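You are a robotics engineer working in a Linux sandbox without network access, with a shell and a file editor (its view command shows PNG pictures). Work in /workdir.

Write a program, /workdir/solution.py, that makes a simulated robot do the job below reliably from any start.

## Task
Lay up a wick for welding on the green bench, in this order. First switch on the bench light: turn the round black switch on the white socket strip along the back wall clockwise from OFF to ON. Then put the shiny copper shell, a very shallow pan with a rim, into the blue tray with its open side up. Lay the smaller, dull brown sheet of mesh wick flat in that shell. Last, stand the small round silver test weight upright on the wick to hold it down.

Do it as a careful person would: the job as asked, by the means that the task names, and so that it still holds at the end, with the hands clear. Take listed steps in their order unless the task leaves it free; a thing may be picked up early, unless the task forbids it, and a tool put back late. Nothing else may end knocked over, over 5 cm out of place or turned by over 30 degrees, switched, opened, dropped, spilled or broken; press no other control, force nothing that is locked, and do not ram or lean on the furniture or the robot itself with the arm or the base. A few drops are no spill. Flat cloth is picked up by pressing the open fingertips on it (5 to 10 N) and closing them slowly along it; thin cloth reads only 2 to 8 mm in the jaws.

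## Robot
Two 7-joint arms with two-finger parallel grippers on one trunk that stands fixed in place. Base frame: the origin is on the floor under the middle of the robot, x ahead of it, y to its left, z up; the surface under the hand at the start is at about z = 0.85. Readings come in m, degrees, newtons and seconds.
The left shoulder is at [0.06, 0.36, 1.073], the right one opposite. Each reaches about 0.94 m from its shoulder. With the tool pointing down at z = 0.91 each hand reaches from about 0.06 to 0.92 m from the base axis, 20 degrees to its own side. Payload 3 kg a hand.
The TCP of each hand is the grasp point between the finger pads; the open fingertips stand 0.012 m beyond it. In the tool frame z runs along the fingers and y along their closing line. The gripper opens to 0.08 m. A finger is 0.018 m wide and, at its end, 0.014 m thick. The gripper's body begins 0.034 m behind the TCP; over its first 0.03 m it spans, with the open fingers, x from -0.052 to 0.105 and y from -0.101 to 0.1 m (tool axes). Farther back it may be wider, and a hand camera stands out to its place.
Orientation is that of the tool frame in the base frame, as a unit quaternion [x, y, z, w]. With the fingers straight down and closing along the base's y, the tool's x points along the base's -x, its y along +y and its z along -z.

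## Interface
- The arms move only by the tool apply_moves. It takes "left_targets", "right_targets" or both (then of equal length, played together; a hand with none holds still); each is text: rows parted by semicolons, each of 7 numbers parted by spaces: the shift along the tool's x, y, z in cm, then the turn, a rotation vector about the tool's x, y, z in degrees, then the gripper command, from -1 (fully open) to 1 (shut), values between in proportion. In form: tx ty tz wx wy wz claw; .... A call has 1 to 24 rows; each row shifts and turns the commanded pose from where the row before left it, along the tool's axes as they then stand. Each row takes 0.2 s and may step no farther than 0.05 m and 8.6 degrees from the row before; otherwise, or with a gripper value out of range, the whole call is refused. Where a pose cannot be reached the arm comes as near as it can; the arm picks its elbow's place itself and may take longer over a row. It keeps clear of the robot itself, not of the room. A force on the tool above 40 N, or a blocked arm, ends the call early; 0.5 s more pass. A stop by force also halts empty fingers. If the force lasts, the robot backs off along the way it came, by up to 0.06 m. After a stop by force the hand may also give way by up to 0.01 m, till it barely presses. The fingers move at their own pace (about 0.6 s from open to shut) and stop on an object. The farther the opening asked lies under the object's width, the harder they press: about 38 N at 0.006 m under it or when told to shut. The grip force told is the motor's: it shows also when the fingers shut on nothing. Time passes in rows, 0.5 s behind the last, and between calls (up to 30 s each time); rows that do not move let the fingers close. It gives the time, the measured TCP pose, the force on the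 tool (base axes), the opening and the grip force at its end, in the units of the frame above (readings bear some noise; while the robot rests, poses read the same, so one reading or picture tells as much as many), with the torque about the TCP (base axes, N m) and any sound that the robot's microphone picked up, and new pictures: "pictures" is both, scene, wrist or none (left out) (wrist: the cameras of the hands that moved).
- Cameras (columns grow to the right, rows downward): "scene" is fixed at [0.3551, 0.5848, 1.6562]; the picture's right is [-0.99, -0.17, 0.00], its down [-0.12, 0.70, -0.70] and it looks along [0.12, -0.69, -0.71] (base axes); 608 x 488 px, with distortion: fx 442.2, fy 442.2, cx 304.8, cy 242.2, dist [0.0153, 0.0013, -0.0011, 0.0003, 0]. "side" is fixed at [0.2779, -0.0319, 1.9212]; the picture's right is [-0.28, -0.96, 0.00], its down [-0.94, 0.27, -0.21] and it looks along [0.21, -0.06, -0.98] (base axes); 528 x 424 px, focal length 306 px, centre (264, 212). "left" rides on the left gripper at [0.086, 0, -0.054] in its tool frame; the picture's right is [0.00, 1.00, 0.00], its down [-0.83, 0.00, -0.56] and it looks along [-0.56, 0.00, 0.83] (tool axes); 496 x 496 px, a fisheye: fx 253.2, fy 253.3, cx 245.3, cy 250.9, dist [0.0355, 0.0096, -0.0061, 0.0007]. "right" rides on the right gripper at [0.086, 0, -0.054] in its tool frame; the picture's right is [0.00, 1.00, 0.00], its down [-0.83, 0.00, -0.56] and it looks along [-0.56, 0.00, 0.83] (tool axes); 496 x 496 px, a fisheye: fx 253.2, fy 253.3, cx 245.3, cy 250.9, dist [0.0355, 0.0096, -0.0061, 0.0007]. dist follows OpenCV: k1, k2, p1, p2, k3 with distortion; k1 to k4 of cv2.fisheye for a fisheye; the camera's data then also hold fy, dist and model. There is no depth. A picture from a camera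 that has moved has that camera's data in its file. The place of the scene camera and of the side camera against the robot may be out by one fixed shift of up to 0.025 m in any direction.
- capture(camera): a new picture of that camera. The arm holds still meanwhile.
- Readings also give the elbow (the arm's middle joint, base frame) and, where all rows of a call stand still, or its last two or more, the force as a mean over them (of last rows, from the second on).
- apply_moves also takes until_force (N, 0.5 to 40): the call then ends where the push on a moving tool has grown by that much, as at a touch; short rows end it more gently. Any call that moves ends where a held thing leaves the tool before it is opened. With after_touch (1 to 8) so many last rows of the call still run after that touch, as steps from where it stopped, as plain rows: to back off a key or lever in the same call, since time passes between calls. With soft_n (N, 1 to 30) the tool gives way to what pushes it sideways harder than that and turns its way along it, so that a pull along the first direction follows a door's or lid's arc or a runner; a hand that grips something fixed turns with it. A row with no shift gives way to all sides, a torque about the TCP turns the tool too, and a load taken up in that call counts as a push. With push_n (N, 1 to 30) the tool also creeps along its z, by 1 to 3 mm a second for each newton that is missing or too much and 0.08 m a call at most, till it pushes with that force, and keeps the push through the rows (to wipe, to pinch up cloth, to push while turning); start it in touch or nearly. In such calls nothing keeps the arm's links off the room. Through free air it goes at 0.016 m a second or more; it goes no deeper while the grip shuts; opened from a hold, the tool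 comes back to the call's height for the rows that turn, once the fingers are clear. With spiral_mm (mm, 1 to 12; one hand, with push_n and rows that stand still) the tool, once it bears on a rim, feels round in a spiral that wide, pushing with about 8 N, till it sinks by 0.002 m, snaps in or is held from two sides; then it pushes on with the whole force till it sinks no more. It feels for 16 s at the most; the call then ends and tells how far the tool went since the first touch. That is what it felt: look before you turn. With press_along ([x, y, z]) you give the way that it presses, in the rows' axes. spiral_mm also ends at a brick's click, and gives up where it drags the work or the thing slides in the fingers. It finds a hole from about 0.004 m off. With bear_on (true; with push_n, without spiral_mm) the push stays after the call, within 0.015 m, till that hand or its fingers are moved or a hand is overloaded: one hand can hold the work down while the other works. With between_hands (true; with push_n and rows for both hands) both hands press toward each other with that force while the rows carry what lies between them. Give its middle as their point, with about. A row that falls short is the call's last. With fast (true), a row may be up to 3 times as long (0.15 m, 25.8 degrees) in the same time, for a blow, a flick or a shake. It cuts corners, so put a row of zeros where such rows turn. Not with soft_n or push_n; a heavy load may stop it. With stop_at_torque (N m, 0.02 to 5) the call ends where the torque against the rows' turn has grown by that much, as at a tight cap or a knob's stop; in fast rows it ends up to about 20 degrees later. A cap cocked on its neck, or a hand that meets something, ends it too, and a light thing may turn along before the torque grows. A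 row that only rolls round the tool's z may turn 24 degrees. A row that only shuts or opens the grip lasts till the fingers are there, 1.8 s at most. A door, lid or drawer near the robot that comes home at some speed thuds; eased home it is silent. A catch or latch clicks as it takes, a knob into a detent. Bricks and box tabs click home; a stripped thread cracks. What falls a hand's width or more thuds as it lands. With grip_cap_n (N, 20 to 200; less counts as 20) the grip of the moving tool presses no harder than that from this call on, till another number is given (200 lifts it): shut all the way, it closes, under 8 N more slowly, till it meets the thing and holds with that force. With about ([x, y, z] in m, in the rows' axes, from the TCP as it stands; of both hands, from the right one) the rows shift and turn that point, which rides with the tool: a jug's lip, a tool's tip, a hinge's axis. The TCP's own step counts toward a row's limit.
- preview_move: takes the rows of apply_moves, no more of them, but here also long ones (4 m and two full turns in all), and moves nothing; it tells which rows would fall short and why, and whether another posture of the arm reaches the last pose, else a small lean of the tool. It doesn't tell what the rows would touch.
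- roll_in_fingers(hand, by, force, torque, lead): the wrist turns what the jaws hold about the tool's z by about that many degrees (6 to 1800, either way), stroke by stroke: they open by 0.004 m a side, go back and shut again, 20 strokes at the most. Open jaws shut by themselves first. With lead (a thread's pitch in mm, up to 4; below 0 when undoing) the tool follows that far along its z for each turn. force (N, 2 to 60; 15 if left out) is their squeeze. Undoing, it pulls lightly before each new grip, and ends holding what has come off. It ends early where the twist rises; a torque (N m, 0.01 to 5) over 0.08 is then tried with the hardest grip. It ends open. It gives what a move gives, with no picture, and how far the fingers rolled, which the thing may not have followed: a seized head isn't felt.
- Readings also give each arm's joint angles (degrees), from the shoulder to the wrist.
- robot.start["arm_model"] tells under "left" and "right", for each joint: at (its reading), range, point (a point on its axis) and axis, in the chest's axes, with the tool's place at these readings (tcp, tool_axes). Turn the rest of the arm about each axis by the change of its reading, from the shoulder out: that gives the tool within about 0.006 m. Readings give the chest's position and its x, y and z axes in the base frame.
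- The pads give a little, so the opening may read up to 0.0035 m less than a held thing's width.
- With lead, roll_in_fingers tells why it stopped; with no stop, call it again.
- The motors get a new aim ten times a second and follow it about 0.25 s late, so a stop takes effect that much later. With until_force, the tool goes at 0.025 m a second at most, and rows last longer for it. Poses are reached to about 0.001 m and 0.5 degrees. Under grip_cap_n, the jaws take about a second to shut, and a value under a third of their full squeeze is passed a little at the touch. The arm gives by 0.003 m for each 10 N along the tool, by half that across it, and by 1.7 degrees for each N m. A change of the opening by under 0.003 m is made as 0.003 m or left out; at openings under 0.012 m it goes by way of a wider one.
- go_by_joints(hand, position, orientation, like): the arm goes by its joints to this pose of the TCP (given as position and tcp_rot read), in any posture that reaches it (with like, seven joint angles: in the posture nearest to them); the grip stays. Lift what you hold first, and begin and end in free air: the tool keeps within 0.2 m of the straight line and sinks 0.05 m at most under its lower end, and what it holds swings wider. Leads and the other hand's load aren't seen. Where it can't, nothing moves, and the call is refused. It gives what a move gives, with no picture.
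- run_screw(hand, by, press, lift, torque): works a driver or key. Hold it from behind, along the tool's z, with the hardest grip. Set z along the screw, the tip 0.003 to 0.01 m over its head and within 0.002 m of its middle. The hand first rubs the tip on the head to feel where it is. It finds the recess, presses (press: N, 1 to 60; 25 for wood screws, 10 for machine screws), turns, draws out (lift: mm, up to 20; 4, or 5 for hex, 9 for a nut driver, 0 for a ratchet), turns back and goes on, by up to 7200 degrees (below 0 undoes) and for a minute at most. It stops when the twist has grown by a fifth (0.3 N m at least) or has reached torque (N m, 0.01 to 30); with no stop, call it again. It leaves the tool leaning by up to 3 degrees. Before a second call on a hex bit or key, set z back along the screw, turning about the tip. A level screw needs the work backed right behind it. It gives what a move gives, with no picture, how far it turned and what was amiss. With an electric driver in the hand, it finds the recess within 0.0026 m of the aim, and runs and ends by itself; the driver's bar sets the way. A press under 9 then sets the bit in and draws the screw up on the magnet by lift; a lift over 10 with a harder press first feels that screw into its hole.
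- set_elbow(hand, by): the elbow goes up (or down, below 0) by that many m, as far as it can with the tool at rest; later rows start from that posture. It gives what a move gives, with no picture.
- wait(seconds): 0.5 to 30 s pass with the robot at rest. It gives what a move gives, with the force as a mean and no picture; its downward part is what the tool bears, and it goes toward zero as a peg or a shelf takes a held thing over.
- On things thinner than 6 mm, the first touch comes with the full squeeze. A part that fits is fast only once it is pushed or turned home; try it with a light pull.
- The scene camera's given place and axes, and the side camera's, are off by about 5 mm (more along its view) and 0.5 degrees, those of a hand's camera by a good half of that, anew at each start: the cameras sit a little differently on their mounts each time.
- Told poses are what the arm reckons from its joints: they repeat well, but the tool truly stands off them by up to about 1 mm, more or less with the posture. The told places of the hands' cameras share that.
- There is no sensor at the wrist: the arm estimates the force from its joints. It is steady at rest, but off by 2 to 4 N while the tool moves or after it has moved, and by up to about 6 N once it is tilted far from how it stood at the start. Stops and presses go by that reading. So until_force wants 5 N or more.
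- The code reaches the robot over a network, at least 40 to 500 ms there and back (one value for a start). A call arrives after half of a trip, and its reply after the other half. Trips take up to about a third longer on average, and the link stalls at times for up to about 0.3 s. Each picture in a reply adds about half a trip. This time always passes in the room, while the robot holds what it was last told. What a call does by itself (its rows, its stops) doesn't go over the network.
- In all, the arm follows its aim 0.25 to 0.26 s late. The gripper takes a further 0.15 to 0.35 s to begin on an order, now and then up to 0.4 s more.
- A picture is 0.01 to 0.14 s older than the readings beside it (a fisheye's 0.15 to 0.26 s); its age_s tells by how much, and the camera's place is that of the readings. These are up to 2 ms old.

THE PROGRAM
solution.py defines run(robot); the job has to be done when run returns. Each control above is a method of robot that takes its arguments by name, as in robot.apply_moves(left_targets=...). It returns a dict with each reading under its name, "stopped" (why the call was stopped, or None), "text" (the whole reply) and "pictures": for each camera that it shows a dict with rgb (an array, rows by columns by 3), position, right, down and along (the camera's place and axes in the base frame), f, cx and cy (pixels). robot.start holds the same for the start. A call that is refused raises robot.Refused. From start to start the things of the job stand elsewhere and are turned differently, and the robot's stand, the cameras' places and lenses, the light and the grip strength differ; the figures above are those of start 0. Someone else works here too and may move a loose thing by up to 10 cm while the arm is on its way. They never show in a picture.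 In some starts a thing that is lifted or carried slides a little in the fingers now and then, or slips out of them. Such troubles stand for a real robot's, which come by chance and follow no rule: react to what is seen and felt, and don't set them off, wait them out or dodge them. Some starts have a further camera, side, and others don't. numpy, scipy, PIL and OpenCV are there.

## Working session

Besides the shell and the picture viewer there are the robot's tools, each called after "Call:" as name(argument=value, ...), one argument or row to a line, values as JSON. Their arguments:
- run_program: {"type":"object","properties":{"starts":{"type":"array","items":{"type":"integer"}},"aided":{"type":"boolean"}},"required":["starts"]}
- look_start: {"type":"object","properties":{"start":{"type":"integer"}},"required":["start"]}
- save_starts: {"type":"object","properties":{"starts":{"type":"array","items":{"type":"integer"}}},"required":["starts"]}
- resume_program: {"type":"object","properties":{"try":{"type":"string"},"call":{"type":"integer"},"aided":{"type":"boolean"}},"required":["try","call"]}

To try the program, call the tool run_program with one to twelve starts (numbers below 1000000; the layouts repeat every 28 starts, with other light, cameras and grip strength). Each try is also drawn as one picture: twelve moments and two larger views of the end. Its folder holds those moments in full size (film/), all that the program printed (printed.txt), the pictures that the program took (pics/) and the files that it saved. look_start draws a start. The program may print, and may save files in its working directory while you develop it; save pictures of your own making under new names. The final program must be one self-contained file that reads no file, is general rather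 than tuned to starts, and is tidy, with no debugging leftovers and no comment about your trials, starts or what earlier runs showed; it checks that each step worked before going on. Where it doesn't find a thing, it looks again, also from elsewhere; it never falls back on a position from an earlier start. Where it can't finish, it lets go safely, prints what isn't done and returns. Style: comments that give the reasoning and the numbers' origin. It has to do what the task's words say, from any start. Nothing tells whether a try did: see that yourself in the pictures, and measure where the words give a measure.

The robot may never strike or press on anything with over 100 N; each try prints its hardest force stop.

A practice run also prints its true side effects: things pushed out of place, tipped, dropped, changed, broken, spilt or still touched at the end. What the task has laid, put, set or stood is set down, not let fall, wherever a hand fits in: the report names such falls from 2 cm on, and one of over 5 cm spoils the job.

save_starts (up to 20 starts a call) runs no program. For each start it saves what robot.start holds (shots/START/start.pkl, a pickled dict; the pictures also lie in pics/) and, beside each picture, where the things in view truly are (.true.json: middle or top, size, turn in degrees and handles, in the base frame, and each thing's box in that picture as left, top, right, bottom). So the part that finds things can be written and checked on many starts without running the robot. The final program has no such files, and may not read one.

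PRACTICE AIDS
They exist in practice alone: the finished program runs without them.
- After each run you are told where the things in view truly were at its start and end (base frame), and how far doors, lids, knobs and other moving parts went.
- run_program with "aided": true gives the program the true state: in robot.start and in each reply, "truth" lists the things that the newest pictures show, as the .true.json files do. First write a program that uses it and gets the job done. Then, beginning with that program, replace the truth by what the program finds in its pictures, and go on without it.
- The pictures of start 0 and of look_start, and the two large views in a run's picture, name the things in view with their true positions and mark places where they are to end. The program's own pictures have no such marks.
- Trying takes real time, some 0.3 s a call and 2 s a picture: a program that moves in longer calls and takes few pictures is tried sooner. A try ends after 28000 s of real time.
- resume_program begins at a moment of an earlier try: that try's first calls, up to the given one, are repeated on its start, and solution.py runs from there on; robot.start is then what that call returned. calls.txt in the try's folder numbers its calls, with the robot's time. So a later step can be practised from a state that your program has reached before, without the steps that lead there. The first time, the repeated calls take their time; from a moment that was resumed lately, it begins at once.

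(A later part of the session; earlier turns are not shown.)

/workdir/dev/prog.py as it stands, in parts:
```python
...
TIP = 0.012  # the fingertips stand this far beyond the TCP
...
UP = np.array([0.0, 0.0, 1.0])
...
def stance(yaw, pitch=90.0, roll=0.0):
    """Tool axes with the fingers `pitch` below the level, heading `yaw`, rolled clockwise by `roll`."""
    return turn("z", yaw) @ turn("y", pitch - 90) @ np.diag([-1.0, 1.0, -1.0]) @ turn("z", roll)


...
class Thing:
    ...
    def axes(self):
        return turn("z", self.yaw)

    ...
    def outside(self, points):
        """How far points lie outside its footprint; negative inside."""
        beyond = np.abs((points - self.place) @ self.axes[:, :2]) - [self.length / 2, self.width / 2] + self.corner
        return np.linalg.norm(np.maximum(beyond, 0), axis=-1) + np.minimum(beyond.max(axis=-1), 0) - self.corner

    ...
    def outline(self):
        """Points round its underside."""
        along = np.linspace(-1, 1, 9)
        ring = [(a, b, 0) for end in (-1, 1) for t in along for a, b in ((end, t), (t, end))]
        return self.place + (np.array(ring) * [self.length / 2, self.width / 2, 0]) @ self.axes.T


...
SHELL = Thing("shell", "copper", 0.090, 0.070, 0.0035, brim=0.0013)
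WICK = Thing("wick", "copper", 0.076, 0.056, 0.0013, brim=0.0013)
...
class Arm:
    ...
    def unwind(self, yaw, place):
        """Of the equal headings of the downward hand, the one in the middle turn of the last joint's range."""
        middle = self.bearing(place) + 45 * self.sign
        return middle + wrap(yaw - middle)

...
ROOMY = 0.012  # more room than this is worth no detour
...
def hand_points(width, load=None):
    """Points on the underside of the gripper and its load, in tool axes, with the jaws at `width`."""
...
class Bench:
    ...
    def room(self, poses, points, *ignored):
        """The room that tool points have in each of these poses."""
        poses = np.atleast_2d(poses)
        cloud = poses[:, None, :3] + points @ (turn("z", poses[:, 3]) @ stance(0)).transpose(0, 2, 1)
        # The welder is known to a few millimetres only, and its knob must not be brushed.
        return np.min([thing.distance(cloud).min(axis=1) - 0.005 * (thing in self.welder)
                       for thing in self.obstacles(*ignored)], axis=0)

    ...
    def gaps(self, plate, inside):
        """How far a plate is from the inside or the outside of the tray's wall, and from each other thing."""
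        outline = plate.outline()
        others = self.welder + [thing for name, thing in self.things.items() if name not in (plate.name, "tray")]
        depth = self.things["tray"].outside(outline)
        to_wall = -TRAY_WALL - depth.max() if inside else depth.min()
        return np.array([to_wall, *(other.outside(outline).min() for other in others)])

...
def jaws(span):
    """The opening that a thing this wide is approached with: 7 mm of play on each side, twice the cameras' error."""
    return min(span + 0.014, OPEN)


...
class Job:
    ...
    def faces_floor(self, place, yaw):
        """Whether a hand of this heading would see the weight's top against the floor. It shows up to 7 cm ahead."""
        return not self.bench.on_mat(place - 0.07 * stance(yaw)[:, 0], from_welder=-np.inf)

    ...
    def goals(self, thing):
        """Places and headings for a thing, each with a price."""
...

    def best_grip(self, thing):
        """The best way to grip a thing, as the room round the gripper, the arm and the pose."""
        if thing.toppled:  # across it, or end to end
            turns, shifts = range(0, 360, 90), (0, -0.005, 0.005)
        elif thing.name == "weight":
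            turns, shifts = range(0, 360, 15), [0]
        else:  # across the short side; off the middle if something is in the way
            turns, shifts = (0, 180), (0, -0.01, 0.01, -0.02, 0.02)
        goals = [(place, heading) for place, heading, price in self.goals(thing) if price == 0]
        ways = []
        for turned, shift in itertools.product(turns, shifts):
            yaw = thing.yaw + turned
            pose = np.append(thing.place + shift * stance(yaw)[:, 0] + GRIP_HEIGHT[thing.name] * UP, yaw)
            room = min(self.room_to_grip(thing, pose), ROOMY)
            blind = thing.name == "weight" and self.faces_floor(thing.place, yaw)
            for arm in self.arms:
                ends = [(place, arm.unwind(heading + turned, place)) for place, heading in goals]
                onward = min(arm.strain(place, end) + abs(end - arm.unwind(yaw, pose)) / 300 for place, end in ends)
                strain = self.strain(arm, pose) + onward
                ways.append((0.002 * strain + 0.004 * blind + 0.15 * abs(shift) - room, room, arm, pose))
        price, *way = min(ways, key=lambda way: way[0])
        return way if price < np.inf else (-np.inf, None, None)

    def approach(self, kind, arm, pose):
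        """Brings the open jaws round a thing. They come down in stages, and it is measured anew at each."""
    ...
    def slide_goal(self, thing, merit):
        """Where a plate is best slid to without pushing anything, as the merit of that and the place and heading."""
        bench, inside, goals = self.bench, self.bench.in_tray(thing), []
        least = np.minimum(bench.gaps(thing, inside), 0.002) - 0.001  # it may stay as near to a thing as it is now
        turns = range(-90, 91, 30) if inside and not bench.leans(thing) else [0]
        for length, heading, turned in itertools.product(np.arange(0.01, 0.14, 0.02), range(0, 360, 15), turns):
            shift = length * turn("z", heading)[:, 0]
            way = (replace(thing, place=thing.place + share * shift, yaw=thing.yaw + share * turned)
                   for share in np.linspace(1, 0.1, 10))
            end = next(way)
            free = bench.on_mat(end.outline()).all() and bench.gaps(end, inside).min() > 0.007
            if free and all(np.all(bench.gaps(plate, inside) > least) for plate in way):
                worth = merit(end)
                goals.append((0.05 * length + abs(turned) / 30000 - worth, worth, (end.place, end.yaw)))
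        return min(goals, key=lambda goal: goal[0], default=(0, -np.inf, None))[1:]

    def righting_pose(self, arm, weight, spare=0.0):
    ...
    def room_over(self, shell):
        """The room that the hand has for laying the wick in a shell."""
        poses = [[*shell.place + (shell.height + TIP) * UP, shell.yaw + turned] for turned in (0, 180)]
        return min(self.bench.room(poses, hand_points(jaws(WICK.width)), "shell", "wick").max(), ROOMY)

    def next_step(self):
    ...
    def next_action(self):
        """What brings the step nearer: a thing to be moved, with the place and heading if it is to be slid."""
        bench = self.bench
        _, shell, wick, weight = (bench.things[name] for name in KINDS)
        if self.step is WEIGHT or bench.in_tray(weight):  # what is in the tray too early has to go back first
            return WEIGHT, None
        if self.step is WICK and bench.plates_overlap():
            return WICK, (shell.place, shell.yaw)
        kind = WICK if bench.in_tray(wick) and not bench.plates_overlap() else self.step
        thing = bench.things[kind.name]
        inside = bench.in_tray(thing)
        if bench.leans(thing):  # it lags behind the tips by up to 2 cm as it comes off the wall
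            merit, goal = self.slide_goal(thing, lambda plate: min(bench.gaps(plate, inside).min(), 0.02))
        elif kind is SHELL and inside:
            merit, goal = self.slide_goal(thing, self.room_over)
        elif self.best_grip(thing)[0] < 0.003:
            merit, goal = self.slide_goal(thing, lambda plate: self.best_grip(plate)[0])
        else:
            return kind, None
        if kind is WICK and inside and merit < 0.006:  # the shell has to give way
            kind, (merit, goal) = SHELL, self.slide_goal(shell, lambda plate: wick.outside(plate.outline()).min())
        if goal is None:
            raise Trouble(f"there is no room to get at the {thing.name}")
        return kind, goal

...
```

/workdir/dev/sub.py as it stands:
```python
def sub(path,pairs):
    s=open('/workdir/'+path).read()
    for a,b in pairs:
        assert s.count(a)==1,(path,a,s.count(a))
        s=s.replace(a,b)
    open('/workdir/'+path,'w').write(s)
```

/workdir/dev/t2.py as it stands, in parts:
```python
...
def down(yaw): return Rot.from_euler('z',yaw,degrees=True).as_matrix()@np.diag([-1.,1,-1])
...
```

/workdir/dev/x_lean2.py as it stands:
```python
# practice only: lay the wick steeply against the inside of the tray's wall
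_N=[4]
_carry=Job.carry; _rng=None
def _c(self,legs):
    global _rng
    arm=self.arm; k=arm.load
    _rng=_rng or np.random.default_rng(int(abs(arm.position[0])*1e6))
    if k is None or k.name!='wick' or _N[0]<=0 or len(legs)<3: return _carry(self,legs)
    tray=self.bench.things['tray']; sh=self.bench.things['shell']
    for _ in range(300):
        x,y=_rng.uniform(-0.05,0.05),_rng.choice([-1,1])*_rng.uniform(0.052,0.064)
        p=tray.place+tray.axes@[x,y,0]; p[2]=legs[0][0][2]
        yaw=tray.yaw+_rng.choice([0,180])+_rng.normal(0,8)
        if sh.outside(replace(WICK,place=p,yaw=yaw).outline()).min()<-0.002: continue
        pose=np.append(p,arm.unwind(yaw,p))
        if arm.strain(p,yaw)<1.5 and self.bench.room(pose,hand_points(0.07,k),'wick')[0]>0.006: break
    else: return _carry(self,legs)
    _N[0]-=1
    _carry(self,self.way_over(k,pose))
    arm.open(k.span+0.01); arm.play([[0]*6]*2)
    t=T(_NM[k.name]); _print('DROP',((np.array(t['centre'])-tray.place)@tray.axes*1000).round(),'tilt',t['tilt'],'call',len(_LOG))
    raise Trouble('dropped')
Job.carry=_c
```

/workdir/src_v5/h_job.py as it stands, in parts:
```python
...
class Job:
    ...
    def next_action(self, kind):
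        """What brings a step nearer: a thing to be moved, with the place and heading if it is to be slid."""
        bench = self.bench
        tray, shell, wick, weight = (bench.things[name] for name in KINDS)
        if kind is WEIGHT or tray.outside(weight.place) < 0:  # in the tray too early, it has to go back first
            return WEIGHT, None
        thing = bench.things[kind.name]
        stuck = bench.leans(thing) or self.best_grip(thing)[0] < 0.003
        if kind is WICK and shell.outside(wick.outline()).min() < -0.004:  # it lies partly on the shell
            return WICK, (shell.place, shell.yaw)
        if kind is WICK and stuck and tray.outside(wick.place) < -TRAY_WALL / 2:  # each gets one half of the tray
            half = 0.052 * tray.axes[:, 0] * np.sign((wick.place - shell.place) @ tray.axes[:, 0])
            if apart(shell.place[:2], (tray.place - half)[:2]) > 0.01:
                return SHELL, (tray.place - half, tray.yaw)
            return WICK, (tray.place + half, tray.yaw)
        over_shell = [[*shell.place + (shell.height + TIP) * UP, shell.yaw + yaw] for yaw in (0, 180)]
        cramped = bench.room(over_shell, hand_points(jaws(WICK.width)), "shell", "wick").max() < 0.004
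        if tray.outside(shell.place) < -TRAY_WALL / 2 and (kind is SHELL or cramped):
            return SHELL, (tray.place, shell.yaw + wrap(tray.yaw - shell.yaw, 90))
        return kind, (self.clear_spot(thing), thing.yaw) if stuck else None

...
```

```bash
cd /workdir; cat > /tmp/e.py <<'E'
import sys; sys.path.insert(0,'dev')
from sub import sub
sub('src/h_job.py',[('''            blind = thing.name == "weight" and self.faces_floor(thing.place, yaw)
            for arm in self.arms:
                ends = [(place, arm.unwind(heading + turned, place)) for place, heading in goals]
                onward = min(arm.strain(place, end) + abs(end - arm.unwind(yaw, pose)) / 300 for place, end in ends)
                strain = self.strain(arm, pose) + onward
''','''            blind = thing.name == "weight" and self.faces_floor(thing.place, yaw)
            ends = [np.append(place + shift * stance(heading + turned)[:, 0] + TIP * UP, heading + turned)
                    for place, heading in goals]
            if thing.name == "wick":  # it has one place only, and the hand must fit in there with this grip
                ends = [end for end in ends if self.room_to_lay(end) > 0.003]
            for arm in self.arms:
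                onward = [arm.strain(end, end[3]) + abs(arm.unwind(end[3], end) - arm.unwind(yaw, pose)) / 300
                          for end in ends]
                strain = self.strain(arm, pose) + min(onward, default=np.inf)
'''),
('''    def best_grip(self, thing):
''','''    def room_to_lay(self, pose):
        """The room that the gripper has for laying the wick down."""
        return self.bench.room(pose, hand_points(jaws(WICK.width)), "shell", "wick")[0]

    def best_grip(self, thing):
'''),
('''        poses = [[*shell.place + (shell.height + TIP) * UP, shell.yaw + turned] for turned in (0, 180)]
        return min(self.bench.room(poses, hand_points(jaws(WICK.width)), "shell", "wick").max(), ROOMY)
''','''        position = shell.place + (shell.height + TIP) * UP
        return min(max(self.room_to_lay([*position, shell.yaw + turned]) for turned in (0, 180)), ROOMY)
'''),
('''            if free and all(np.all(bench.gaps(plate, inside) > least) for plate in way):
                worth = merit(end)
                goals.append((0.05 * length + abs(turned) / 30000 - worth, worth, (end.place, end.yaw)))
        return min(goals, key=lambda goal: goal[0], default=(0, -np.inf, None))[1:]
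''','''            worth = free and all(np.all(bench.gaps(plate, inside) > least) for plate in way) and merit(end)
            if worth > 0.005:
                goals.append((0.05 * length + abs(turned) / 30000 - worth, (end.place, end.yaw)))
        return min(goals, key=lambda goal: goal[0], default=[None])[-1]
'''),
('''"""Where a plate is best slid to without pushing anything, as the merit of that and the place and heading."""''',
'''"""The place and heading that a plate is best slid to, or None. `merit` is the room gained there."""'''),
('''            merit, goal = self.slide_goal(thing, lambda plate: min(''','''            goal = self.slide_goal(thing, lambda plate: min('''),
('''            merit, goal = self.slide_goal(thing, self.room_over)''','''            goal = self.slide_goal(thing, self.room_over)'''),
('''            merit, goal = self.slide_goal(thing, lambda plate: self.best''','''            goal = self.slide_goal(thing, lambda plate: self.best'''),
('''        if kind is WICK and inside and merit < 0.006:  # the shell has to give way
            kind, (merit, goal) = SHELL, self.slide_goal(shell, lambda plate: wick.outside(plate.outline()).min())
''','''        if goal is None and kind is WICK and inside:  # the shell has to give way, toward the tray's other end
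            away = tray.axes[:, 0] * np.sign((shell.place - wick.place) @ tray.axes[:, 0])
            kind, goal = SHELL, self.slide_goal(shell, lambda plate: min(*(plate.outline() - wick.place) @ away, 0.06))
'''),
('''        _, shell, wick, weight = (bench''','''        tray, shell, wick, weight = (bench''')])
E
python /tmp/e.py; sh dev/build.sh "src/z_dbg.py dev/x_lean2.py"; awk 'length>120' dev/prog.py; cd dev; (timeout 570 python t78.py 0 4 > /tmp/a.txt &  timeout 570 python t78.py 4 8 > /tmp/b.txt; wait); cat /tmp/a.txt /tmp/b.txt | cut -c1-230
```

```text
4 1 ['ss', 'ss', 'ss', 'ss', 'ss', 'ss', 'ss', 'ss', 'ss', 'ss', 'ss', 'ss', 'ss', 'ss', 'FAIL', [([15.0, 16.0], 0), ([-90.0, -22.0], 21)]]
19 1 ['ss', 'ss', 'ss', 'ss', 'ss', 'ss', 'ss', 'ss', 'ss', 'ss', 'ss', 'ss', 'ss', 'ss', 'FAIL', [([10.0, -13.0], -90), ([-86.0, 46.0], -54)]]
22 1 ['ss', 'ss', 'sw', 'ss', 'sw', 'mw!', 'ss', 'mw']
0 2 ['ss', 'ss', 'ss', 'ss', 'ss', 'sw', 'mw!', 'ss', 'mw']
3 2 ['ss', 'ss', 'ss', 'ss', 'ss', 'ss', 'ss', 'ss', 'sw', 'mw']
5 2 ['ss', 'ss', 'ss', 'ss', 'ss', 'ss', 'ss', 'ss', 'ss', 'ss', 'ss', 'ss', 'ss', 'ss', 'FAIL', [([37.0, 14.0], 0), ([-74.0, -15.0], -48)]]
22 2 ['ss', 'ss', 'ss', 'ss', 'ss', 'ss', 'ss', 'ss', 'ss', 'ss', 'ss', 'ss', 'ss', 'ss', 'FAIL', [([-20.0, -18.0], 0), ([88.0, 71.0], -69)]]
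24 2 ['ss', 'ss', 'ss', 'ss', 'ss', 'ss', 'ss', 'ss', 'sw', 'mw!', 'ss', 'mw']
Counter({2: 44, 3: 25, 1: 8, 4: 5, 'FAIL': 4, 6: 3, 5: 3, 8: 1, 9: 1, 10: 1, 12: 1})
1 4 ['ss', 'ss', 'ss', 'ss', 'ss', 'ss', 'ss', 'ss', 'ss', 'ss', 'ss', 'ss', 'ss', 'ss', 'FAIL', [([-13.0, -6.0], -90), ([85.0, 74.0], 12)]]
9 4 ['ss', 'ss', 'ss', 'ss', 'sw', 'ss', 'sw', 'mw']
12 4 ['ss', 'ss', 'sw', 'ss', 'ss', 'ss', 'ss', 'ss', 'ss', 'ss', 'ss', 'ss', 'ss', 'ss', 'FAIL', [([62.0, -16.0], -90), ([-58.0, -10.0], 78)]]
21 4 ['ss', 'ss', 'ss', 'ss', 'ss', 'ss', 'ss', 'ss', 'ss', 'ss', 'ss', 'ss', 'ss', 'ss', 'FAIL', [([-25.0, -0.0], -90), ([81.0, -76.0], -66)]]
25 4 ['ss', 'ss', 'ss', 'ss', 'sw', 'mw!', 'ss', 'mw']
3 5 ['there is no room to get at the wick', 'FAIL', [([-7.0, -6.0], 0), ([3.0, 72.0], 16)]]
8 5 ['ss', 'ss', 'ss', 'ss', 'ss', 'ss', 'ss', 'ss', 'ss', 'ss', 'ss', 'ss', 'ss', 'ss', 'FAIL', [([25.0, 11.0], 0), ([-84.0, -32.0], 19)]]
15 5 ['ss', 'ss', 'ss', 'ss', 'ss', 'ss', 'ss', 'ss', 'ss', 'ss', 'ss', 'ss', 'ss', 'ss', 'FAIL', [([-18.0, -22.0], -90), ([106.0, 41.0], -16)]]
21 5 ['ss', 'ss', 'ss', 'ss', 'ss', 'ss', 'ss', 'ss', 'ss', 'ss', 'ss', 'ss', 'ss', 'ss', 'FAIL', [([52.0, -25.0], 0), ([-106.0, 60.0], 39)]]
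25 5 ['ss', 'ss', 'ss', 'ss', 'ss', 'sw', 'mw']
26 5 ['ss', 'ss', 'ss', 'ss', 'ss', 'ss', 'ss', 'sw', 'sw', 'mw!', 'ss', 'mw']
5 6 ['there is no room to slide the shell', 'FAIL', [([-101.0, 65.0], 36), ([26.0, -150.0], -70)]]
20 6 ['there is no room to slide the shell', 'FAIL', [([109.0, -8.0], -8), ([94.0, -195.0], 34)]]
0 7 ['there is no room to get at the wick', 'FAIL', [([-19.0, -6.0], 0), ([-10.0, 74.0], -48)]]
2 7 ['ss', 'ss', 'ss', 'ss', 'ss', 'ss', 'ss', 'ss', 'ss', 'ss', 'ss', 'ss', 'ss', 'ss', 'FAIL', [([-33.0, 29.0], 0), ([86.0, 9.0], -33)]]
4 7 ['ss', 'ss', 'ss', 'ss', 'ss', 'sw', 'mw']
8 7 ['ss', 'ss', 'ss', 'ss', 'ss', 'ss', 'ss', 'ss', 'ss', 'ss', 'ss', 'ss', 'ss', 'ss', 'FAIL', [([-1.0, 15.0], -90), ([-93.0, -46.0], -41)]]
11 7 ['ss', 'sw', 'ss', 'sw', 'mw!', 'ss', 'mw']
13 7 ['there is no room to get at the wick', 'FAIL', [([-11.0, -0.0], 0), ([-114.0, 7.0], -4)]]
25 7 ['ss', 'ss', 'ss', 'ss', 'ss', 'ss', 'ss', 'ss', 'ss', 'ss', 'ss', 'ss', 'ss', 'ss', 'FAIL', [([-20.0, 14.0], -90), ([83.0, -3.0], -51)]]
Counter({2: 41, 'FAIL': 14, 3: 13, 1: 11, 4: 3, 6: 3, 5: 3, 7: 3, 8: 2, 12: 1})
```

```bash
cd /workdir; wc -l src/*.py; cat src/h_job.py
```

```text
   50 src/a_head.py
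   86 src/b_view.py
   69 src/c_knob.py
  292 src/d_things.py
  199 src/e_arm.py
   90 src/f_switch.py
  202 src/g_bench.py
  552 src/h_job.py
   16 src/z_collect.py
   30 src/z_dbg.py
 1586 total
# ---------------------------------------------------------------------------------------------- the job

SLIDING_JAWS = 0.016  # tips this far apart both fit on the wick, and can still turn it
SQUEEZE = {"shell": 20, "wick": 20, "weight": 40}  # N; the thin parts get the lightest grip there is
GRIP_HEIGHT = {"shell": TIP, "wick": TIP, "weight": 0.020}  # the TCP above the thing's underside
KINDS = {kind.name: kind for kind in (TRAY, SHELL, WICK, WEIGHT)}
LOOKING = BENCH + 0.085  # the TCP's height for a close look, with the fingertips well above the weight
# A toppled weight is gripped with the hand at the first pitch and let go at the second; each leaves the gripper's
# body 1 cm over the mat. It is then 20 degrees from upright, half of what it rights itself from.
RIGHTING_PITCHES = (68, 138)
# Where the left hand looks over the bench from: x, y, z, yaw. The right hand takes the mirror image.
LOOKOUTS = [(0.38, 0.20, 1.12, 0), (0.29, 0.17, 1.08, 0), (0.33, 0.33, 1.10, 25), (0.47, 0.17, 1.10, -15),
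            (0.40, 0.27, 1.22, 50)]
SURE = 0.65  # a glint scores less than this, but so may the weight when it is seen at a slant
ATTEMPTS = 45  # three moves do the job; the rest is for things that slip or are moved


def jaws(span):
    """The opening that a thing this wide is approached with: 7 mm of play on each side, twice the cameras' error."""
    return min(span + 0.014, OPEN)


def as_held(thing, pose):
    """A thing as the load of a hand in this pose. The jaws will centre and square it."""
    along = (thing.place - pose[:3]) @ turn("z", pose[3])[:, 0]
    place = np.array([along, 0, -GRIP_HEIGHT[thing.name]])
    return replace(thing, place=place, yaw=90 * round((thing.yaw - pose[3]) / 90))


def righting_points():
    """What hand and wrist sweep through while they stand the weight up, in the axes of the level hand."""
    wrist = list(itertools.product((-0.1, 0, 0.1), (-0.12, 0, 0.12), (-0.16, -0.26)))
    points = np.vstack([hand_points(jaws(TOPPLED.width)), wrist])
    return np.vstack([points @ stance(0, pitch).T @ stance(0) for pitch in np.linspace(*RIGHTING_PITCHES, 3)])


class Job:
    """Stacks the things. A `load` is a held thing, with its place and heading in the axes of the level hand.

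    Choices go by a `price`, counted like metres of lost room: room round the hand comes first, comfort second.
    """

    def __init__(self, arms, bench):
        self.arms, self.bench = arms, bench
        self.arm, self.step = arms[0], SHELL  # the arm at work, and the thing whose turn it is
        self.aside = []  # places and headings at which the toppled weight can be stood up
        self.homes = {}  # where each thing was taken from the mat, in case it has to go back there
        self.tried = []  # arm and heading of each try since the last that worked, so that others get their turn
        self.open_side_up = False  # whether the inside of the shell has been seen

    # -- getting there

    def other(self, arm):
        return self.arms[arm is self.arms[0]]

    def tries(self, arm, pose):
        return sum(arm is other and abs(wrap(pose[3] - yaw)) < 30 for other, yaw in self.tried)

    def strain(self, arm, pose):
        return arm.strain(pose, pose[3]) + 0.4 * self.tries(arm, pose)

    def travel(self, arm, pose, width):
        """Brings the empty hand to a pose: straight if that is near and clear, else from above.

        A large turn goes by way of above too, since that gives the arm a fresh posture.
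        """
        self.arm, pose = arm, np.append(pose[:3], arm.unwind(pose[3], pose))
        way = np.linspace(arm.pose, pose, 12)
        near = arm.position[2] < 1.05 and apart(arm.position, pose[:3]) < 0.2 and abs(arm.yaw - pose[3]) < 35
        if not (near and all(map(arm.can_take, way)) and self.bench.room(way, hand_points(OPEN)).min() > 0.005):
            for each in self.arms:
                each.rise()
            self.other(arm).park()
            arm.hover(pose, pose[3])
        arm.opening = width
        arm.go(pose)

    def stand_back(self, pose, points, *ignored):
        """The pose up to 6 cm behind this one from which the camera looks straight down past the fingers."""
        for back in (0.06, 0.045, 0.03, 0.015, 0):
            behind = pose - np.append(back * stance(pose[3])[:, 0], 0)
            room = self.bench.room(np.linspace(pose, behind, 4), points, *ignored).min()
            if room > 0.008 and self.arm.strain(behind, pose[3]) < np.inf:
                break
        return behind

    def faces_floor(self, place, yaw):
        """Whether a hand of this heading would see the weight's top against the floor. It shows up to 7 cm ahead."""
        return not self.bench.on_mat(place - 0.07 * stance(yaw)[:, 0], from_welder=-np.inf)

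    def look_at(self, place, height):
        """A view from right above a place, with as little moving as may be. None if there is no room for the hand."""
        points, ways = hand_points(OPEN), []
        for arm, turned, back in itertools.product(self.arms, range(-180, 180, 15), (0.06, 0.03, 0)):
            yaw = arm.yaw + turned
            pose = np.array([*(place - back * stance(yaw)[:, 0])[:2], height, yaw])
            if self.bench.room(pose, points)[0] > 0.008:
                price = 0.3 * self.strain(arm, pose) + (arm is not self.arm) + abs(turned) / 180 - 10 * back
                ways.append((price + self.faces_floor(place, yaw), arm, pose))
        price, arm, pose = min(ways, key=lambda way: way[0], default=(np.inf,) * 3)
        if price == np.inf:
            return None
        try:
            self.travel(arm, pose, OPEN)
        except Trouble as trouble:
            print("On the way to a close look:", trouble)
            return None
        return arm.bench_view()

    def survey(self, kinds):
        """Finds these things anew from high up, looking from more places for as long as one is missing or in doubt."""
        bench, scores = self.bench, dict.fromkeys(kinds, 0)
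        for x, y, height, yaw in LOOKOUTS:
            views = []
            for arm in self.arms:
                arm.rise()
            for arm in sorted(self.arms, key=lambda arm: -arm.sign * arm.position[1]):  # the one in the way first
                arm.opening = OPEN
                arm.hover([x, -arm.sign * y], arm.sign * yaw, height)
                views.append(arm.bench_view())
            for kind in [kind for kind in kinds if scores[kind] < SURE]:
                for thing, score in sorted((bench.find(view, kind) for view in views), key=lambda find: -find[1]):
                    if thing and max(score, scores[kind]) < SURE:
                        close = "tray" in bench.things and self.look_at(thing.place, LOOKING + 0.085)
                        thing, score = bench.find(close, kind, thing.place, thing.place[2]) if close else (None, 0)
                    if thing and score > scores[kind]:
                        scores[kind] = score
                        bench.note(thing)
                handled = kind in (SHELL, WICK) and kind.name in bench.things
                if handled and not scores[kind] and any(bench.spot(view, kind) for view in views):
                    scores[kind] = SURE
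            if min(scores.values()) >= SURE:
                break
        if not all(scores.values()):
            raise Trouble("not found: " + ", ".join(kind.name for kind in kinds if not scores[kind]))

    # -- taking

    def goes_on_stack(self, thing):
        return thing.name == self.step.name and not thing.toppled

    def goals(self, thing):
        """Places and headings for a thing, each with a price."""
        tray, shell, home = self.bench.things["tray"], self.bench.things["shell"], self.homes[thing.name]
        if thing.name == "shell":  # square to the tray, near its middle
            return [(tray.place + tray.axes @ [x, y, TRAY_FLOOR - BENCH], tray.yaw + yaw, 0.05 * np.hypot(x, y))
                    for x in (0, -0.02, 0.02, -0.04, 0.04) for y in (0, -0.012, 0.012) for yaw in range(0, 360, 90)]
        if thing.toppled:
            return self.aside
        turns, top = ((0, 180), shell.height) if thing.name == "wick" else (range(0, 360, 15), STACK)
        if self.goes_on_stack(thing):
            return [(shell.place + top * UP, shell.yaw + turned, 0) for turned in turns]
        return [(home.place, home.yaw + turned, 0) for turned in turns]

    def room_to_grip(self, thing, pose):
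        """The room that the gripper has round a thing, both open and shut."""
        span = as_held(thing, pose).span
        return self.bench.room(pose, np.vstack([hand_points(span), hand_points(jaws(span))]), thing.name)[0]

    def room_to_lay(self, pose):
        """The room that the gripper has for laying the wick down."""
        return self.bench.room(pose, hand_points(jaws(WICK.width)), "shell", "wick")[0]

    def best_grip(self, thing):
        """The best way to grip a thing, as the room round the gripper, the arm and the pose."""
        if thing.toppled:  # across it, or end to end
            turns, shifts = range(0, 360, 90), (0, -0.005, 0.005)
        elif thing.name == "weight":
            turns, shifts = range(0, 360, 15), [0]
        else:  # across the short side; off the middle if something is in the way
            turns, shifts = (0, 180), (0, -0.01, 0.01, -0.02, 0.02)
        goals = [(place, heading) for place, heading, price in self.goals(thing) if price == 0]
        ways = []
        for turned, shift in itertools.product(turns, shifts):
            yaw = thing.yaw + turned
            pose = np.append(thing.place + shift * stance(yaw)[:, 0] + GRIP_HEIGHT[thing.name] * UP, yaw)
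            room = min(self.room_to_grip(thing, pose), ROOMY)
            blind = thing.name == "weight" and self.faces_floor(thing.place, yaw)
            ends = [np.append(place + shift * stance(heading + turned)[:, 0] + TIP * UP, heading + turned)
                    for place, heading in goals]
            if thing.name == "wick":  # it has one place only, and the hand must fit in there with this grip
                ends = [end for end in ends if self.room_to_lay(end) > 0.003]
            for arm in self.arms:
                onward = [arm.strain(end, end[3]) + abs(arm.unwind(end[3], end) - arm.unwind(yaw, pose)) / 300
                          for end in ends]
                strain = self.strain(arm, pose) + min(onward, default=np.inf)
                ways.append((0.002 * strain + 0.004 * blind + 0.15 * abs(shift) - room, room, arm, pose))
        price, *way = min(ways, key=lambda way: way[0])
        return way if price < np.inf else (-np.inf, None, None)

    def approach(self, kind, arm, pose):
        """Brings the open jaws round a thing. They come down in stages, and it is measured anew at each."""
        bench, thing = self.bench, self.bench.things[kind.name]
        self.tried.append((arm, pose[3]))
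        self.travel(arm, raised(pose, 0.10), jaws(as_held(thing, pose).span))
        for height in (0.04, 0) if kind is WEIGHT else (0.04, 0.008, 0):  # from lower down, its top is seen edge-on
            view, first = arm.bench_view(), height == 0.04
            for other in (TRAY, WEIGHT) if first else ():
                known = bench.things[other.name]
                if other is not kind and view.shows(known) and known.outside(arm.position) < 0.15:
                    bench.update(view, other)
            look = bench.confirm if kind is WEIGHT and (thing.toppled or not first) else bench.update
            seen, before, thing = look(view, kind), thing, bench.things[kind.name]
            turned = wrap(thing.yaw - before.yaw, 180)
            pose = np.append(thing.place + turn("z", turned) @ (pose[:3] - before.place), pose[3] + turned)
            if (not seen or thing.toppled != before.toppled or abs(turned) > 6 or self.room_to_grip(thing, pose) < 0
                    or apart(thing.place, before.place) > (0.015 if first else 0.007)):
                raise Trouble(f"the {kind.name} isn't where it was seen")
            arm.go(raised(pose, arm.position[2] - pose[2]))
            if first:
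                arm.go(raised(pose, height))
            elif height or kind is WEIGHT:
                arm.go(raised(pose, height), step=0.01, until_force=8)
        if kind is not WEIGHT:  # thin things are gripped with the tips on the ground
            if abs(arm.touch_down(pose)) > 0.0025:
                raise Trouble(f"the fingertips didn't reach the ground beside the {kind.name}")
            if not bench.update(arm.bench_view(), kind) or apart(bench.things[kind.name].place, thing.place) > 0.003:
                raise Trouble(f"the {kind.name} isn't between the fingers")
            arm.level_tips()

    def grip(self, load):
        arm = self.arm
        arm.shut(load.span, SQUEEZE[load.name])
        if not arm.holds(load):
            arm.opening = arm.width  # the tips may stand on it, so they are lifted before they part
            arm.glide(arm.position + 0.006 * UP)
            arm.open(jaws(load.span))
            raise Trouble(f"the jaws didn't close on the {load.name}")
        arm.load = load

    # -- carrying and setting down

    def in_room(self, load):
        """A load as it stands in the room."""
        arm = self.arm
        return replace(load, place=arm.position + turn("z", arm.yaw) @ load.place, yaw=arm.yaw + load.yaw)

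    def view_past(self, load):
        """A view of what lies under the load."""
        view = self.arm.bench_view()
        view.hide(self.in_room(load))
        return view

    def setting_pose(self, load):
        """The pose in which the load stands where it belongs."""
        arm, points, ways = self.arm, hand_points(jaws(load.span), load), []
        for place, heading, price in self.goals(load):
            yaw = heading - load.yaw
            position = place - turn("z", yaw) @ load.place
            pose = np.append(position, arm.unwind(yaw, position))
            room = self.bench.room(pose, points, "shell", "wick", load.name)[0]
            # The hand comes to this place twice more, so it is worth some way to keep far from the welder.
            welder = min(min(part.outside(position) for part in self.bench.welder[:2]), 0.15)
            price += 0.002 * arm.strain(position, yaw) + 0.00003 * abs(pose[3] - arm.yaw) - 0.1 * welder
            if room > 0.002 and price < np.inf:
                ways.append((price - min(room, ROOMY) - 0.004 * self.is_over(pose), pose))
        if not ways:
            raise Trouble(f"there is no room to set the {load.name} down")
        return min(ways, key=lambda way: way[0])[1]

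    def is_over(self, pose):
        return apart(pose[:2], self.arm.position[:2]) < 0.008 and abs(pose[3] - self.arm.yaw) < 5
< truncated lines 275-296 >
...TRAY)
                if not bench.update(view, below):
                    raise Trouble(f"the {below.name} isn't where it was seen")
            pose = self.setting_pose(load)
            if self.is_over(pose):
                return pose
            self.carry(self.way_over(load, pose))
        raise Trouble(f"the {load.name} couldn't be brought over its place")

    def move(self, kind):
        """Takes a thing to its place. If that goes wrong while it is held, it is put back where it lay."""
        room, arm, pose = self.best_grip(self.bench.things[kind.name])
        if room < 0:
            raise Trouble(f"there is no room to get at the {kind.name}")
        self.approach(kind, arm, pose)
        thing = self.bench.things[kind.name]
        if not (self.bench.in_tray(thing) or thing.toppled):
            self.homes[kind.name] = thing
        source, load = arm.pose, as_held(thing, arm.pose)
        legs = self.way_over(load, self.setting_pose(load))
        self.grip(load)
        try:
            self.carry(legs)
            arm.touch_down(self.aim(load))
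        except Trouble:
            if arm.load:
                try:
                    self.carry(self.way_over(load, source))
                finally:
                    if arm.load:
                        arm.touch_down(arm.at_height(source[2]))
            raise
        finally:
            self.bench.note(self.in_room(load))
            arm.open(load.span + 0.010)

    # -- putting right what has been dropped

    def best_slide(self, thing, place, turned):
        """The best way to slide a plate, as the arm and its poses at the start and the end."""
        bench, tray, leans, ways = self.bench, self.bench.things["tray"], self.bench.leans(thing), []
        sight = np.linspace([0.008, 0, TIP], [0.086, 0, -0.054], 20)  # the camera has to see between the tips
        points = np.vstack([hand_points(SLIDING_JAWS), sight])
        # In a tight spot the tips may overhang its edge, but the outline of a leaning plate is too rough for that.
        inset, enough = (0.009, 0.006) if leans else (0.004, ROOMY)
        x_limit, y_limit = np.array([thing.length, thing.width]) / 2 - inset - 0.0005
        for heading, x, y in itertools.product(thing.yaw + np.arange(0, 360, 15), np.linspace(-x_limit, x_limit, 9),
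                                               np.linspace(-y_limit, y_limit, 7)):
            touch = thing.axes @ [x, y, thing.height + TIP]
            start = np.append(thing.place + touch, heading)
            end = np.append(np.append(place[:2], thing.place[2]) + turn("z", turned) @ touch, heading + turned)
            if thing.outside(start[:3] + np.outer([-0.015, 0.015], stance(heading)[:, 1])).max() < -inset:
                room = min(bench.room(np.linspace(start, end, 5), points, "shell", "wick").min(), enough)
                # Leaning inside the tray, it follows the tips best if they are near the wall. Leaning outside, it
                # would push the tray if they were. So the touch is as far out from the tray's middle as may be.
                price = 0.2 * np.hypot(x, y) - room - 0.6 * leans * tray.outside(start[:3])
                for arm in self.arms:
                    if room > 0 and arm.can_take([*end[:3], arm.unwind(heading, start) + turned]):
                        strain = self.strain(arm, start) + (arm is not self.arm) + abs(wrap(heading - arm.yaw)) / 180
                        ways.append((price + 0.002 * strain, arm, start, end))
        price, *way = min(ways, key=lambda way: way[0], default=[np.inf])
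        if price == np.inf:
            raise Trouble(f"there is no room to slide the {thing.name}")
        return way

    def slide(self, thing, place, yaw):
        """Slides a plate to a place and heading, under both fingertips."""
        bench, turned = self.bench, wrap(yaw - thing.yaw, 180)
        step = 0.0015 if bench.leans(thing) else 0.004  # off a wall, slowly enough for the tips to sink with it
        arm, start, end = self.best_slide(thing, place, turned)
        self.tried.append((arm, start[3]))
        self.travel(arm, raised(start, LOOKING - start[2]), SLIDING_JAWS)
        arm.go(raised(start, 0.035), until_force=8)
        bench.update(arm.bench_view(), KINDS[thing.name])
        if apart(bench.things[thing.name].place, thing.place) > 0.02:
            raise Trouble(f"the {thing.name} isn't where it was seen")
        arm.touch_down(start)
        view = arm.bench_view()
        between = arm.position + plan_grid((-0.008, -0.004), (0.008, 0.004), 0.002, TIP) @ arm.axes.T
        if np.nanmean(view.sample(view.maps["copper"], between)) < 0.3:  # bare tips would take the tray along
            raise Trouble(f"the {thing.name} isn't under the fingertips")
        # The push builds up in three still rows. The pads then grip the plate better than the ground does.
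        arm.follow([(arm.pose, step)] * 3 + [(arm.pose + (end - start), step)], push_n=4)
        bench.note(replace(thing, place=place, yaw=thing.yaw + turned))

    def slide_goal(self, thing, merit):
        """The place and heading that a plate is best slid to, or None. `merit` is the room gained there."""
        bench, inside, goals = self.bench, self.bench.in_tray(thing), []
        least = np.minimum(bench.gaps(thing, inside), 0.002) - 0.001  # it may stay as near to a thing as it is now
        turns = range(-90, 91, 30) if inside and not bench.leans(thing) else [0]
        for length, heading, turned in itertools.product(np.arange(0.01, 0.14, 0.02), range(0, 360, 15), turns):
            shift = length * turn("z", heading)[:, 0]
            way = (replace(thing, place=thing.place + share * shift, yaw=thing.yaw + share * turned)
                   for share in np.linspace(1, 0.1, 10))
            end = next(way)
            free = bench.on_mat(end.outline()).all() and bench.gaps(end, inside).min() > 0.007
            worth = free and all(np.all(bench.gaps(plate, inside) > least) for plate in way) and merit(end)
            if worth > 0.005:
                goals.append((0.05 * length + abs(turned) / 30000 - worth, (end.place, end.yaw)))
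        return min(goals, key=lambda goal: goal[0], default=[None])[-1]

    def righting_pose(self, arm, weight, spare=0.0):
        """The grip from which an arm can stand the toppled weight up, or None. The camera has to be over its knob."""
        pose = np.append(weight.place - 0.002 * weight.axes[:, 0] + GRIP_HEIGHT["weight"] * UP, weight.yaw + 180)
        # The arm can lean the hand any way at middling reach, except back to itself or toward the other shoulder.
        wrist = weight.place - 0.2 * weight.axes[:, 0]
        twist = wrap(arm.sign * (pose[3] - arm.bearing(pose)))
        able = (-70 < twist < 130 and 0.42 + spare < arm.reach(pose) < 0.63 - spare
                and min(wrist[0] - 0.15, self.other(arm).reach(wrist) - 0.26) > spare)
        return pose if able and self.bench.room(pose, righting_points(), "weight")[0] > 0.006 + spare else None

    def lay_aside(self, weight):
        """Lays the toppled weight a hand's width away, or as near to that as it can be stood up."""
        places = plan_grid(self.bench.low + 0.06, self.bench.high - 0.03, 0.03, BENCH).reshape(-1, 3)
        places = sorted(places[self.bench.on_mat(places)], key=lambda place: abs(apart(place, weight.place) - 0.1))
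        spots = ((arm, replace(weight, place=place, yaw=arm.bearing(place) + 180 + arm.sign * twist))
                 for place in places for arm in self.arms for twist in (-45, 0, 60, 105))
        good = ((spot.place, spot.yaw, 0) for arm, spot in spots if self.righting_pose(arm, spot, 0.015) is not None)
        self.aside = list(itertools.islice(good, 20))
        if not self.aside:
            raise Trouble("there is no room to stand the weight up")
        self.move(WEIGHT)

    def stand_up(self):
        """Stands the toppled weight up. Where that can't be done or has failed, it first lays it somewhere better."""
        view = self.look_at(self.bench.things["weight"].place, LOOKING)
        if view:
            self.bench.update(view, WEIGHT)
        weight = self.bench.things["weight"]
        if not weight.toppled:
            return
        ways = [(arm, self.righting_pose(arm, weight)) for arm in self.arms]
        ways = [(arm, pose) for arm, pose in ways if pose is not None and self.tries(arm, pose) < 2]
        if not ways:
            return self.lay_aside(weight)
        self.approach(WEIGHT, *ways[0])
        arm, behind = self.arm, GRIP_HEIGHT["weight"] - weight.height / 2  # how far the TCP is from the weight's axis
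        pivot, yaw, (first, last) = arm.position - behind * UP, arm.yaw, RIGHTING_PITCHES

        def lean(pitch, lift, **options):
            axes = stance(yaw, pitch)
            arm.glide(pivot + lift * UP - behind * axes[:, 2], axes, **options)
            if apart(arm.axes[:, 2], axes[:, 2]) > np.radians(4):
                raise Trouble("the hand couldn't lean far enough")

        try:
            lean(first, 0)
            self.grip(replace(weight, yaw=0))
            lean(first, 0.015)
            lean(last, 0.015)
            lean(last, 0.006, step=0.001, until_force=10)  # the rim of its foot touches at a lift of 7 mm
            self.bench.note(replace(WEIGHT, place=pivot))
        finally:
            arm.open(jaws(weight.width))
            arm.glide([*arm.position[:2], LOOKING], stance(yaw), step=0.008)

    # -- checking and deciding

    def review(self, kind):
        """Lifts the hand off a thing, and sees where that has got to and whether the stack has been disturbed."""
        bench, arm = self.bench, self.arm
        if arm.position[2] < LOOKING - 0.005:
            arm.glide(arm.position + 0.02 * UP, step=0.005)
            arm.glide([*arm.position[:2], max(LOOKING, arm.position[2])])
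        place = bench.things[kind.name].place
        shell = bench.things["shell"]
        for middle, height in ((place, LOOKING), (place, LOOKING + 0.085), (shell.place, LOOKING)):
            view = self.look_at(middle, height)
            if not view:
                continue
            if not bench.confirm(view, TRAY):
                bench.update(view, TRAY)
            if kind is not SHELL and not bench.confirm(view, SHELL):
                if view.shows(shell):
                    bench.update(view, SHELL)
                elif shell.outside(place) < 0.06 and middle is place:  # it may have been pushed
                    continue
            if bench.spot(view, kind):
                break
        else:
            view = None
            self.survey([TRAY, kind])
        if kind is WEIGHT and bench.in_place(WICK) and not (view and bench.update_on_shell(view)):
            self.review(WICK)  # the weight may have shifted it
        if kind is SHELL is self.step and view and view.shows(bench.things["shell"]):
            self.open_side_up |= shows_pillars(view, bench.things["shell"])

    def room_over(self, shell):
        """The room that the hand has for laying the wick in a shell."""
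        position = shell.place + (shell.height + TIP) * UP
        return min(max(self.room_to_lay([*position, shell.yaw + turned]) for turned in (0, 180)), ROOMY)

    def next_step(self):
        """The first thing that the pictures don't show in its place, or that leaves no room for the next."""
        bench = self.bench
        step = next((kind for kind in (SHELL, WICK, WEIGHT) if not bench.in_place(kind)), None)
        cramped = step is WICK and not bench.plates_overlap() and self.room_over(bench.things["shell"]) < 0.004
        return SHELL if cramped else step

    def next_action(self):
        """What brings the step nearer: a thing to be moved, with the place and heading if it is to be slid."""
        bench = self.bench
        tray, shell, wick, weight = (bench.things[name] for name in KINDS)
        if self.step is WEIGHT or bench.in_tray(weight):  # what is in the tray too early has to go back first
            return WEIGHT, None
        if self.step is WICK and bench.plates_overlap():
            return WICK, (shell.place, shell.yaw)
        kind = WICK if bench.in_tray(wick) and not bench.plates_overlap() else self.step
        thing = bench.things[kind.name]
        inside = bench.in_tray(thing)
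        if bench.leans(thing):  # it lags behind the tips by up to 2 cm as it comes off the wall
            goal = self.slide_goal(thing, lambda plate: min(bench.gaps(plate, inside).min(), 0.02))
        elif kind is SHELL and inside:
            goal = self.slide_goal(thing, self.room_over)
        elif self.best_grip(thing)[0] < 0.003:
            goal = self.slide_goal(thing, lambda plate: self.best_grip(plate)[0])
        else:
            return kind, None
        if goal is None and kind is WICK and inside:  # the shell has to give way, toward the tray's other end
            away = tray.axes[:, 0] * np.sign((shell.place - wick.place) @ tray.axes[:, 0])
            kind, goal = SHELL, self.slide_goal(shell, lambda plate: min(*(plate.outline() - wick.place) @ away, 0.06))
        if goal is None:
            raise Trouble(f"there is no room to get at the {thing.name}")
        return kind, goal

    def lay_up(self):
        """Works at the first step that isn't done, and looks at the outcome, until all are."""
        self.survey(KINDS.values())
        self.homes = dict(self.bench.things)
        for _ in range(ATTEMPTS):
            self.step = kind = self.next_step()
            if kind is None:
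                return
            try:
                kind, goal = self.next_action()
                if goal:
                    self.slide(self.bench.things[kind.name], *goal)
                elif self.bench.things[kind.name].toppled:
                    self.stand_up()
                else:
                    self.move(kind)
                self.tried = []
            except Trouble as trouble:
                print(f"With the {kind.name}:", trouble)
            self.review(kind)
            if kind is not self.step:
                self.review(self.step)
        raise Trouble("too many tries have gone wrong")


STEPS = ["the light switched on", "the shell in the tray", "the wick in the shell", "the weight upright on the wick"]


def run(robot):
    arms, job = [Arm(robot, "left"), Arm(robot, "right")], None
    try:
        job = Job(arms, Bench(switch_on(arms)))
        job.lay_up()
    except Trouble as trouble:  # whatever was held has been set down and let go by now
        print("Giving up:", trouble)
    for arm in arms:
        try:
            arm.rise()
        except Trouble as trouble:
            print("Clearing the hands:", trouble)
    done = 1 + (SHELL, WICK, WEIGHT, None).index(job.step) if job else 0
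    if done > 1 and not job.open_side_up:
        print("In doubt: no picture showed the shell's open side.")
    print("Not done: " + ", ".join(STEPS[done:]) if STEPS[done:] else "Done: " + ", ".join(STEPS))
```

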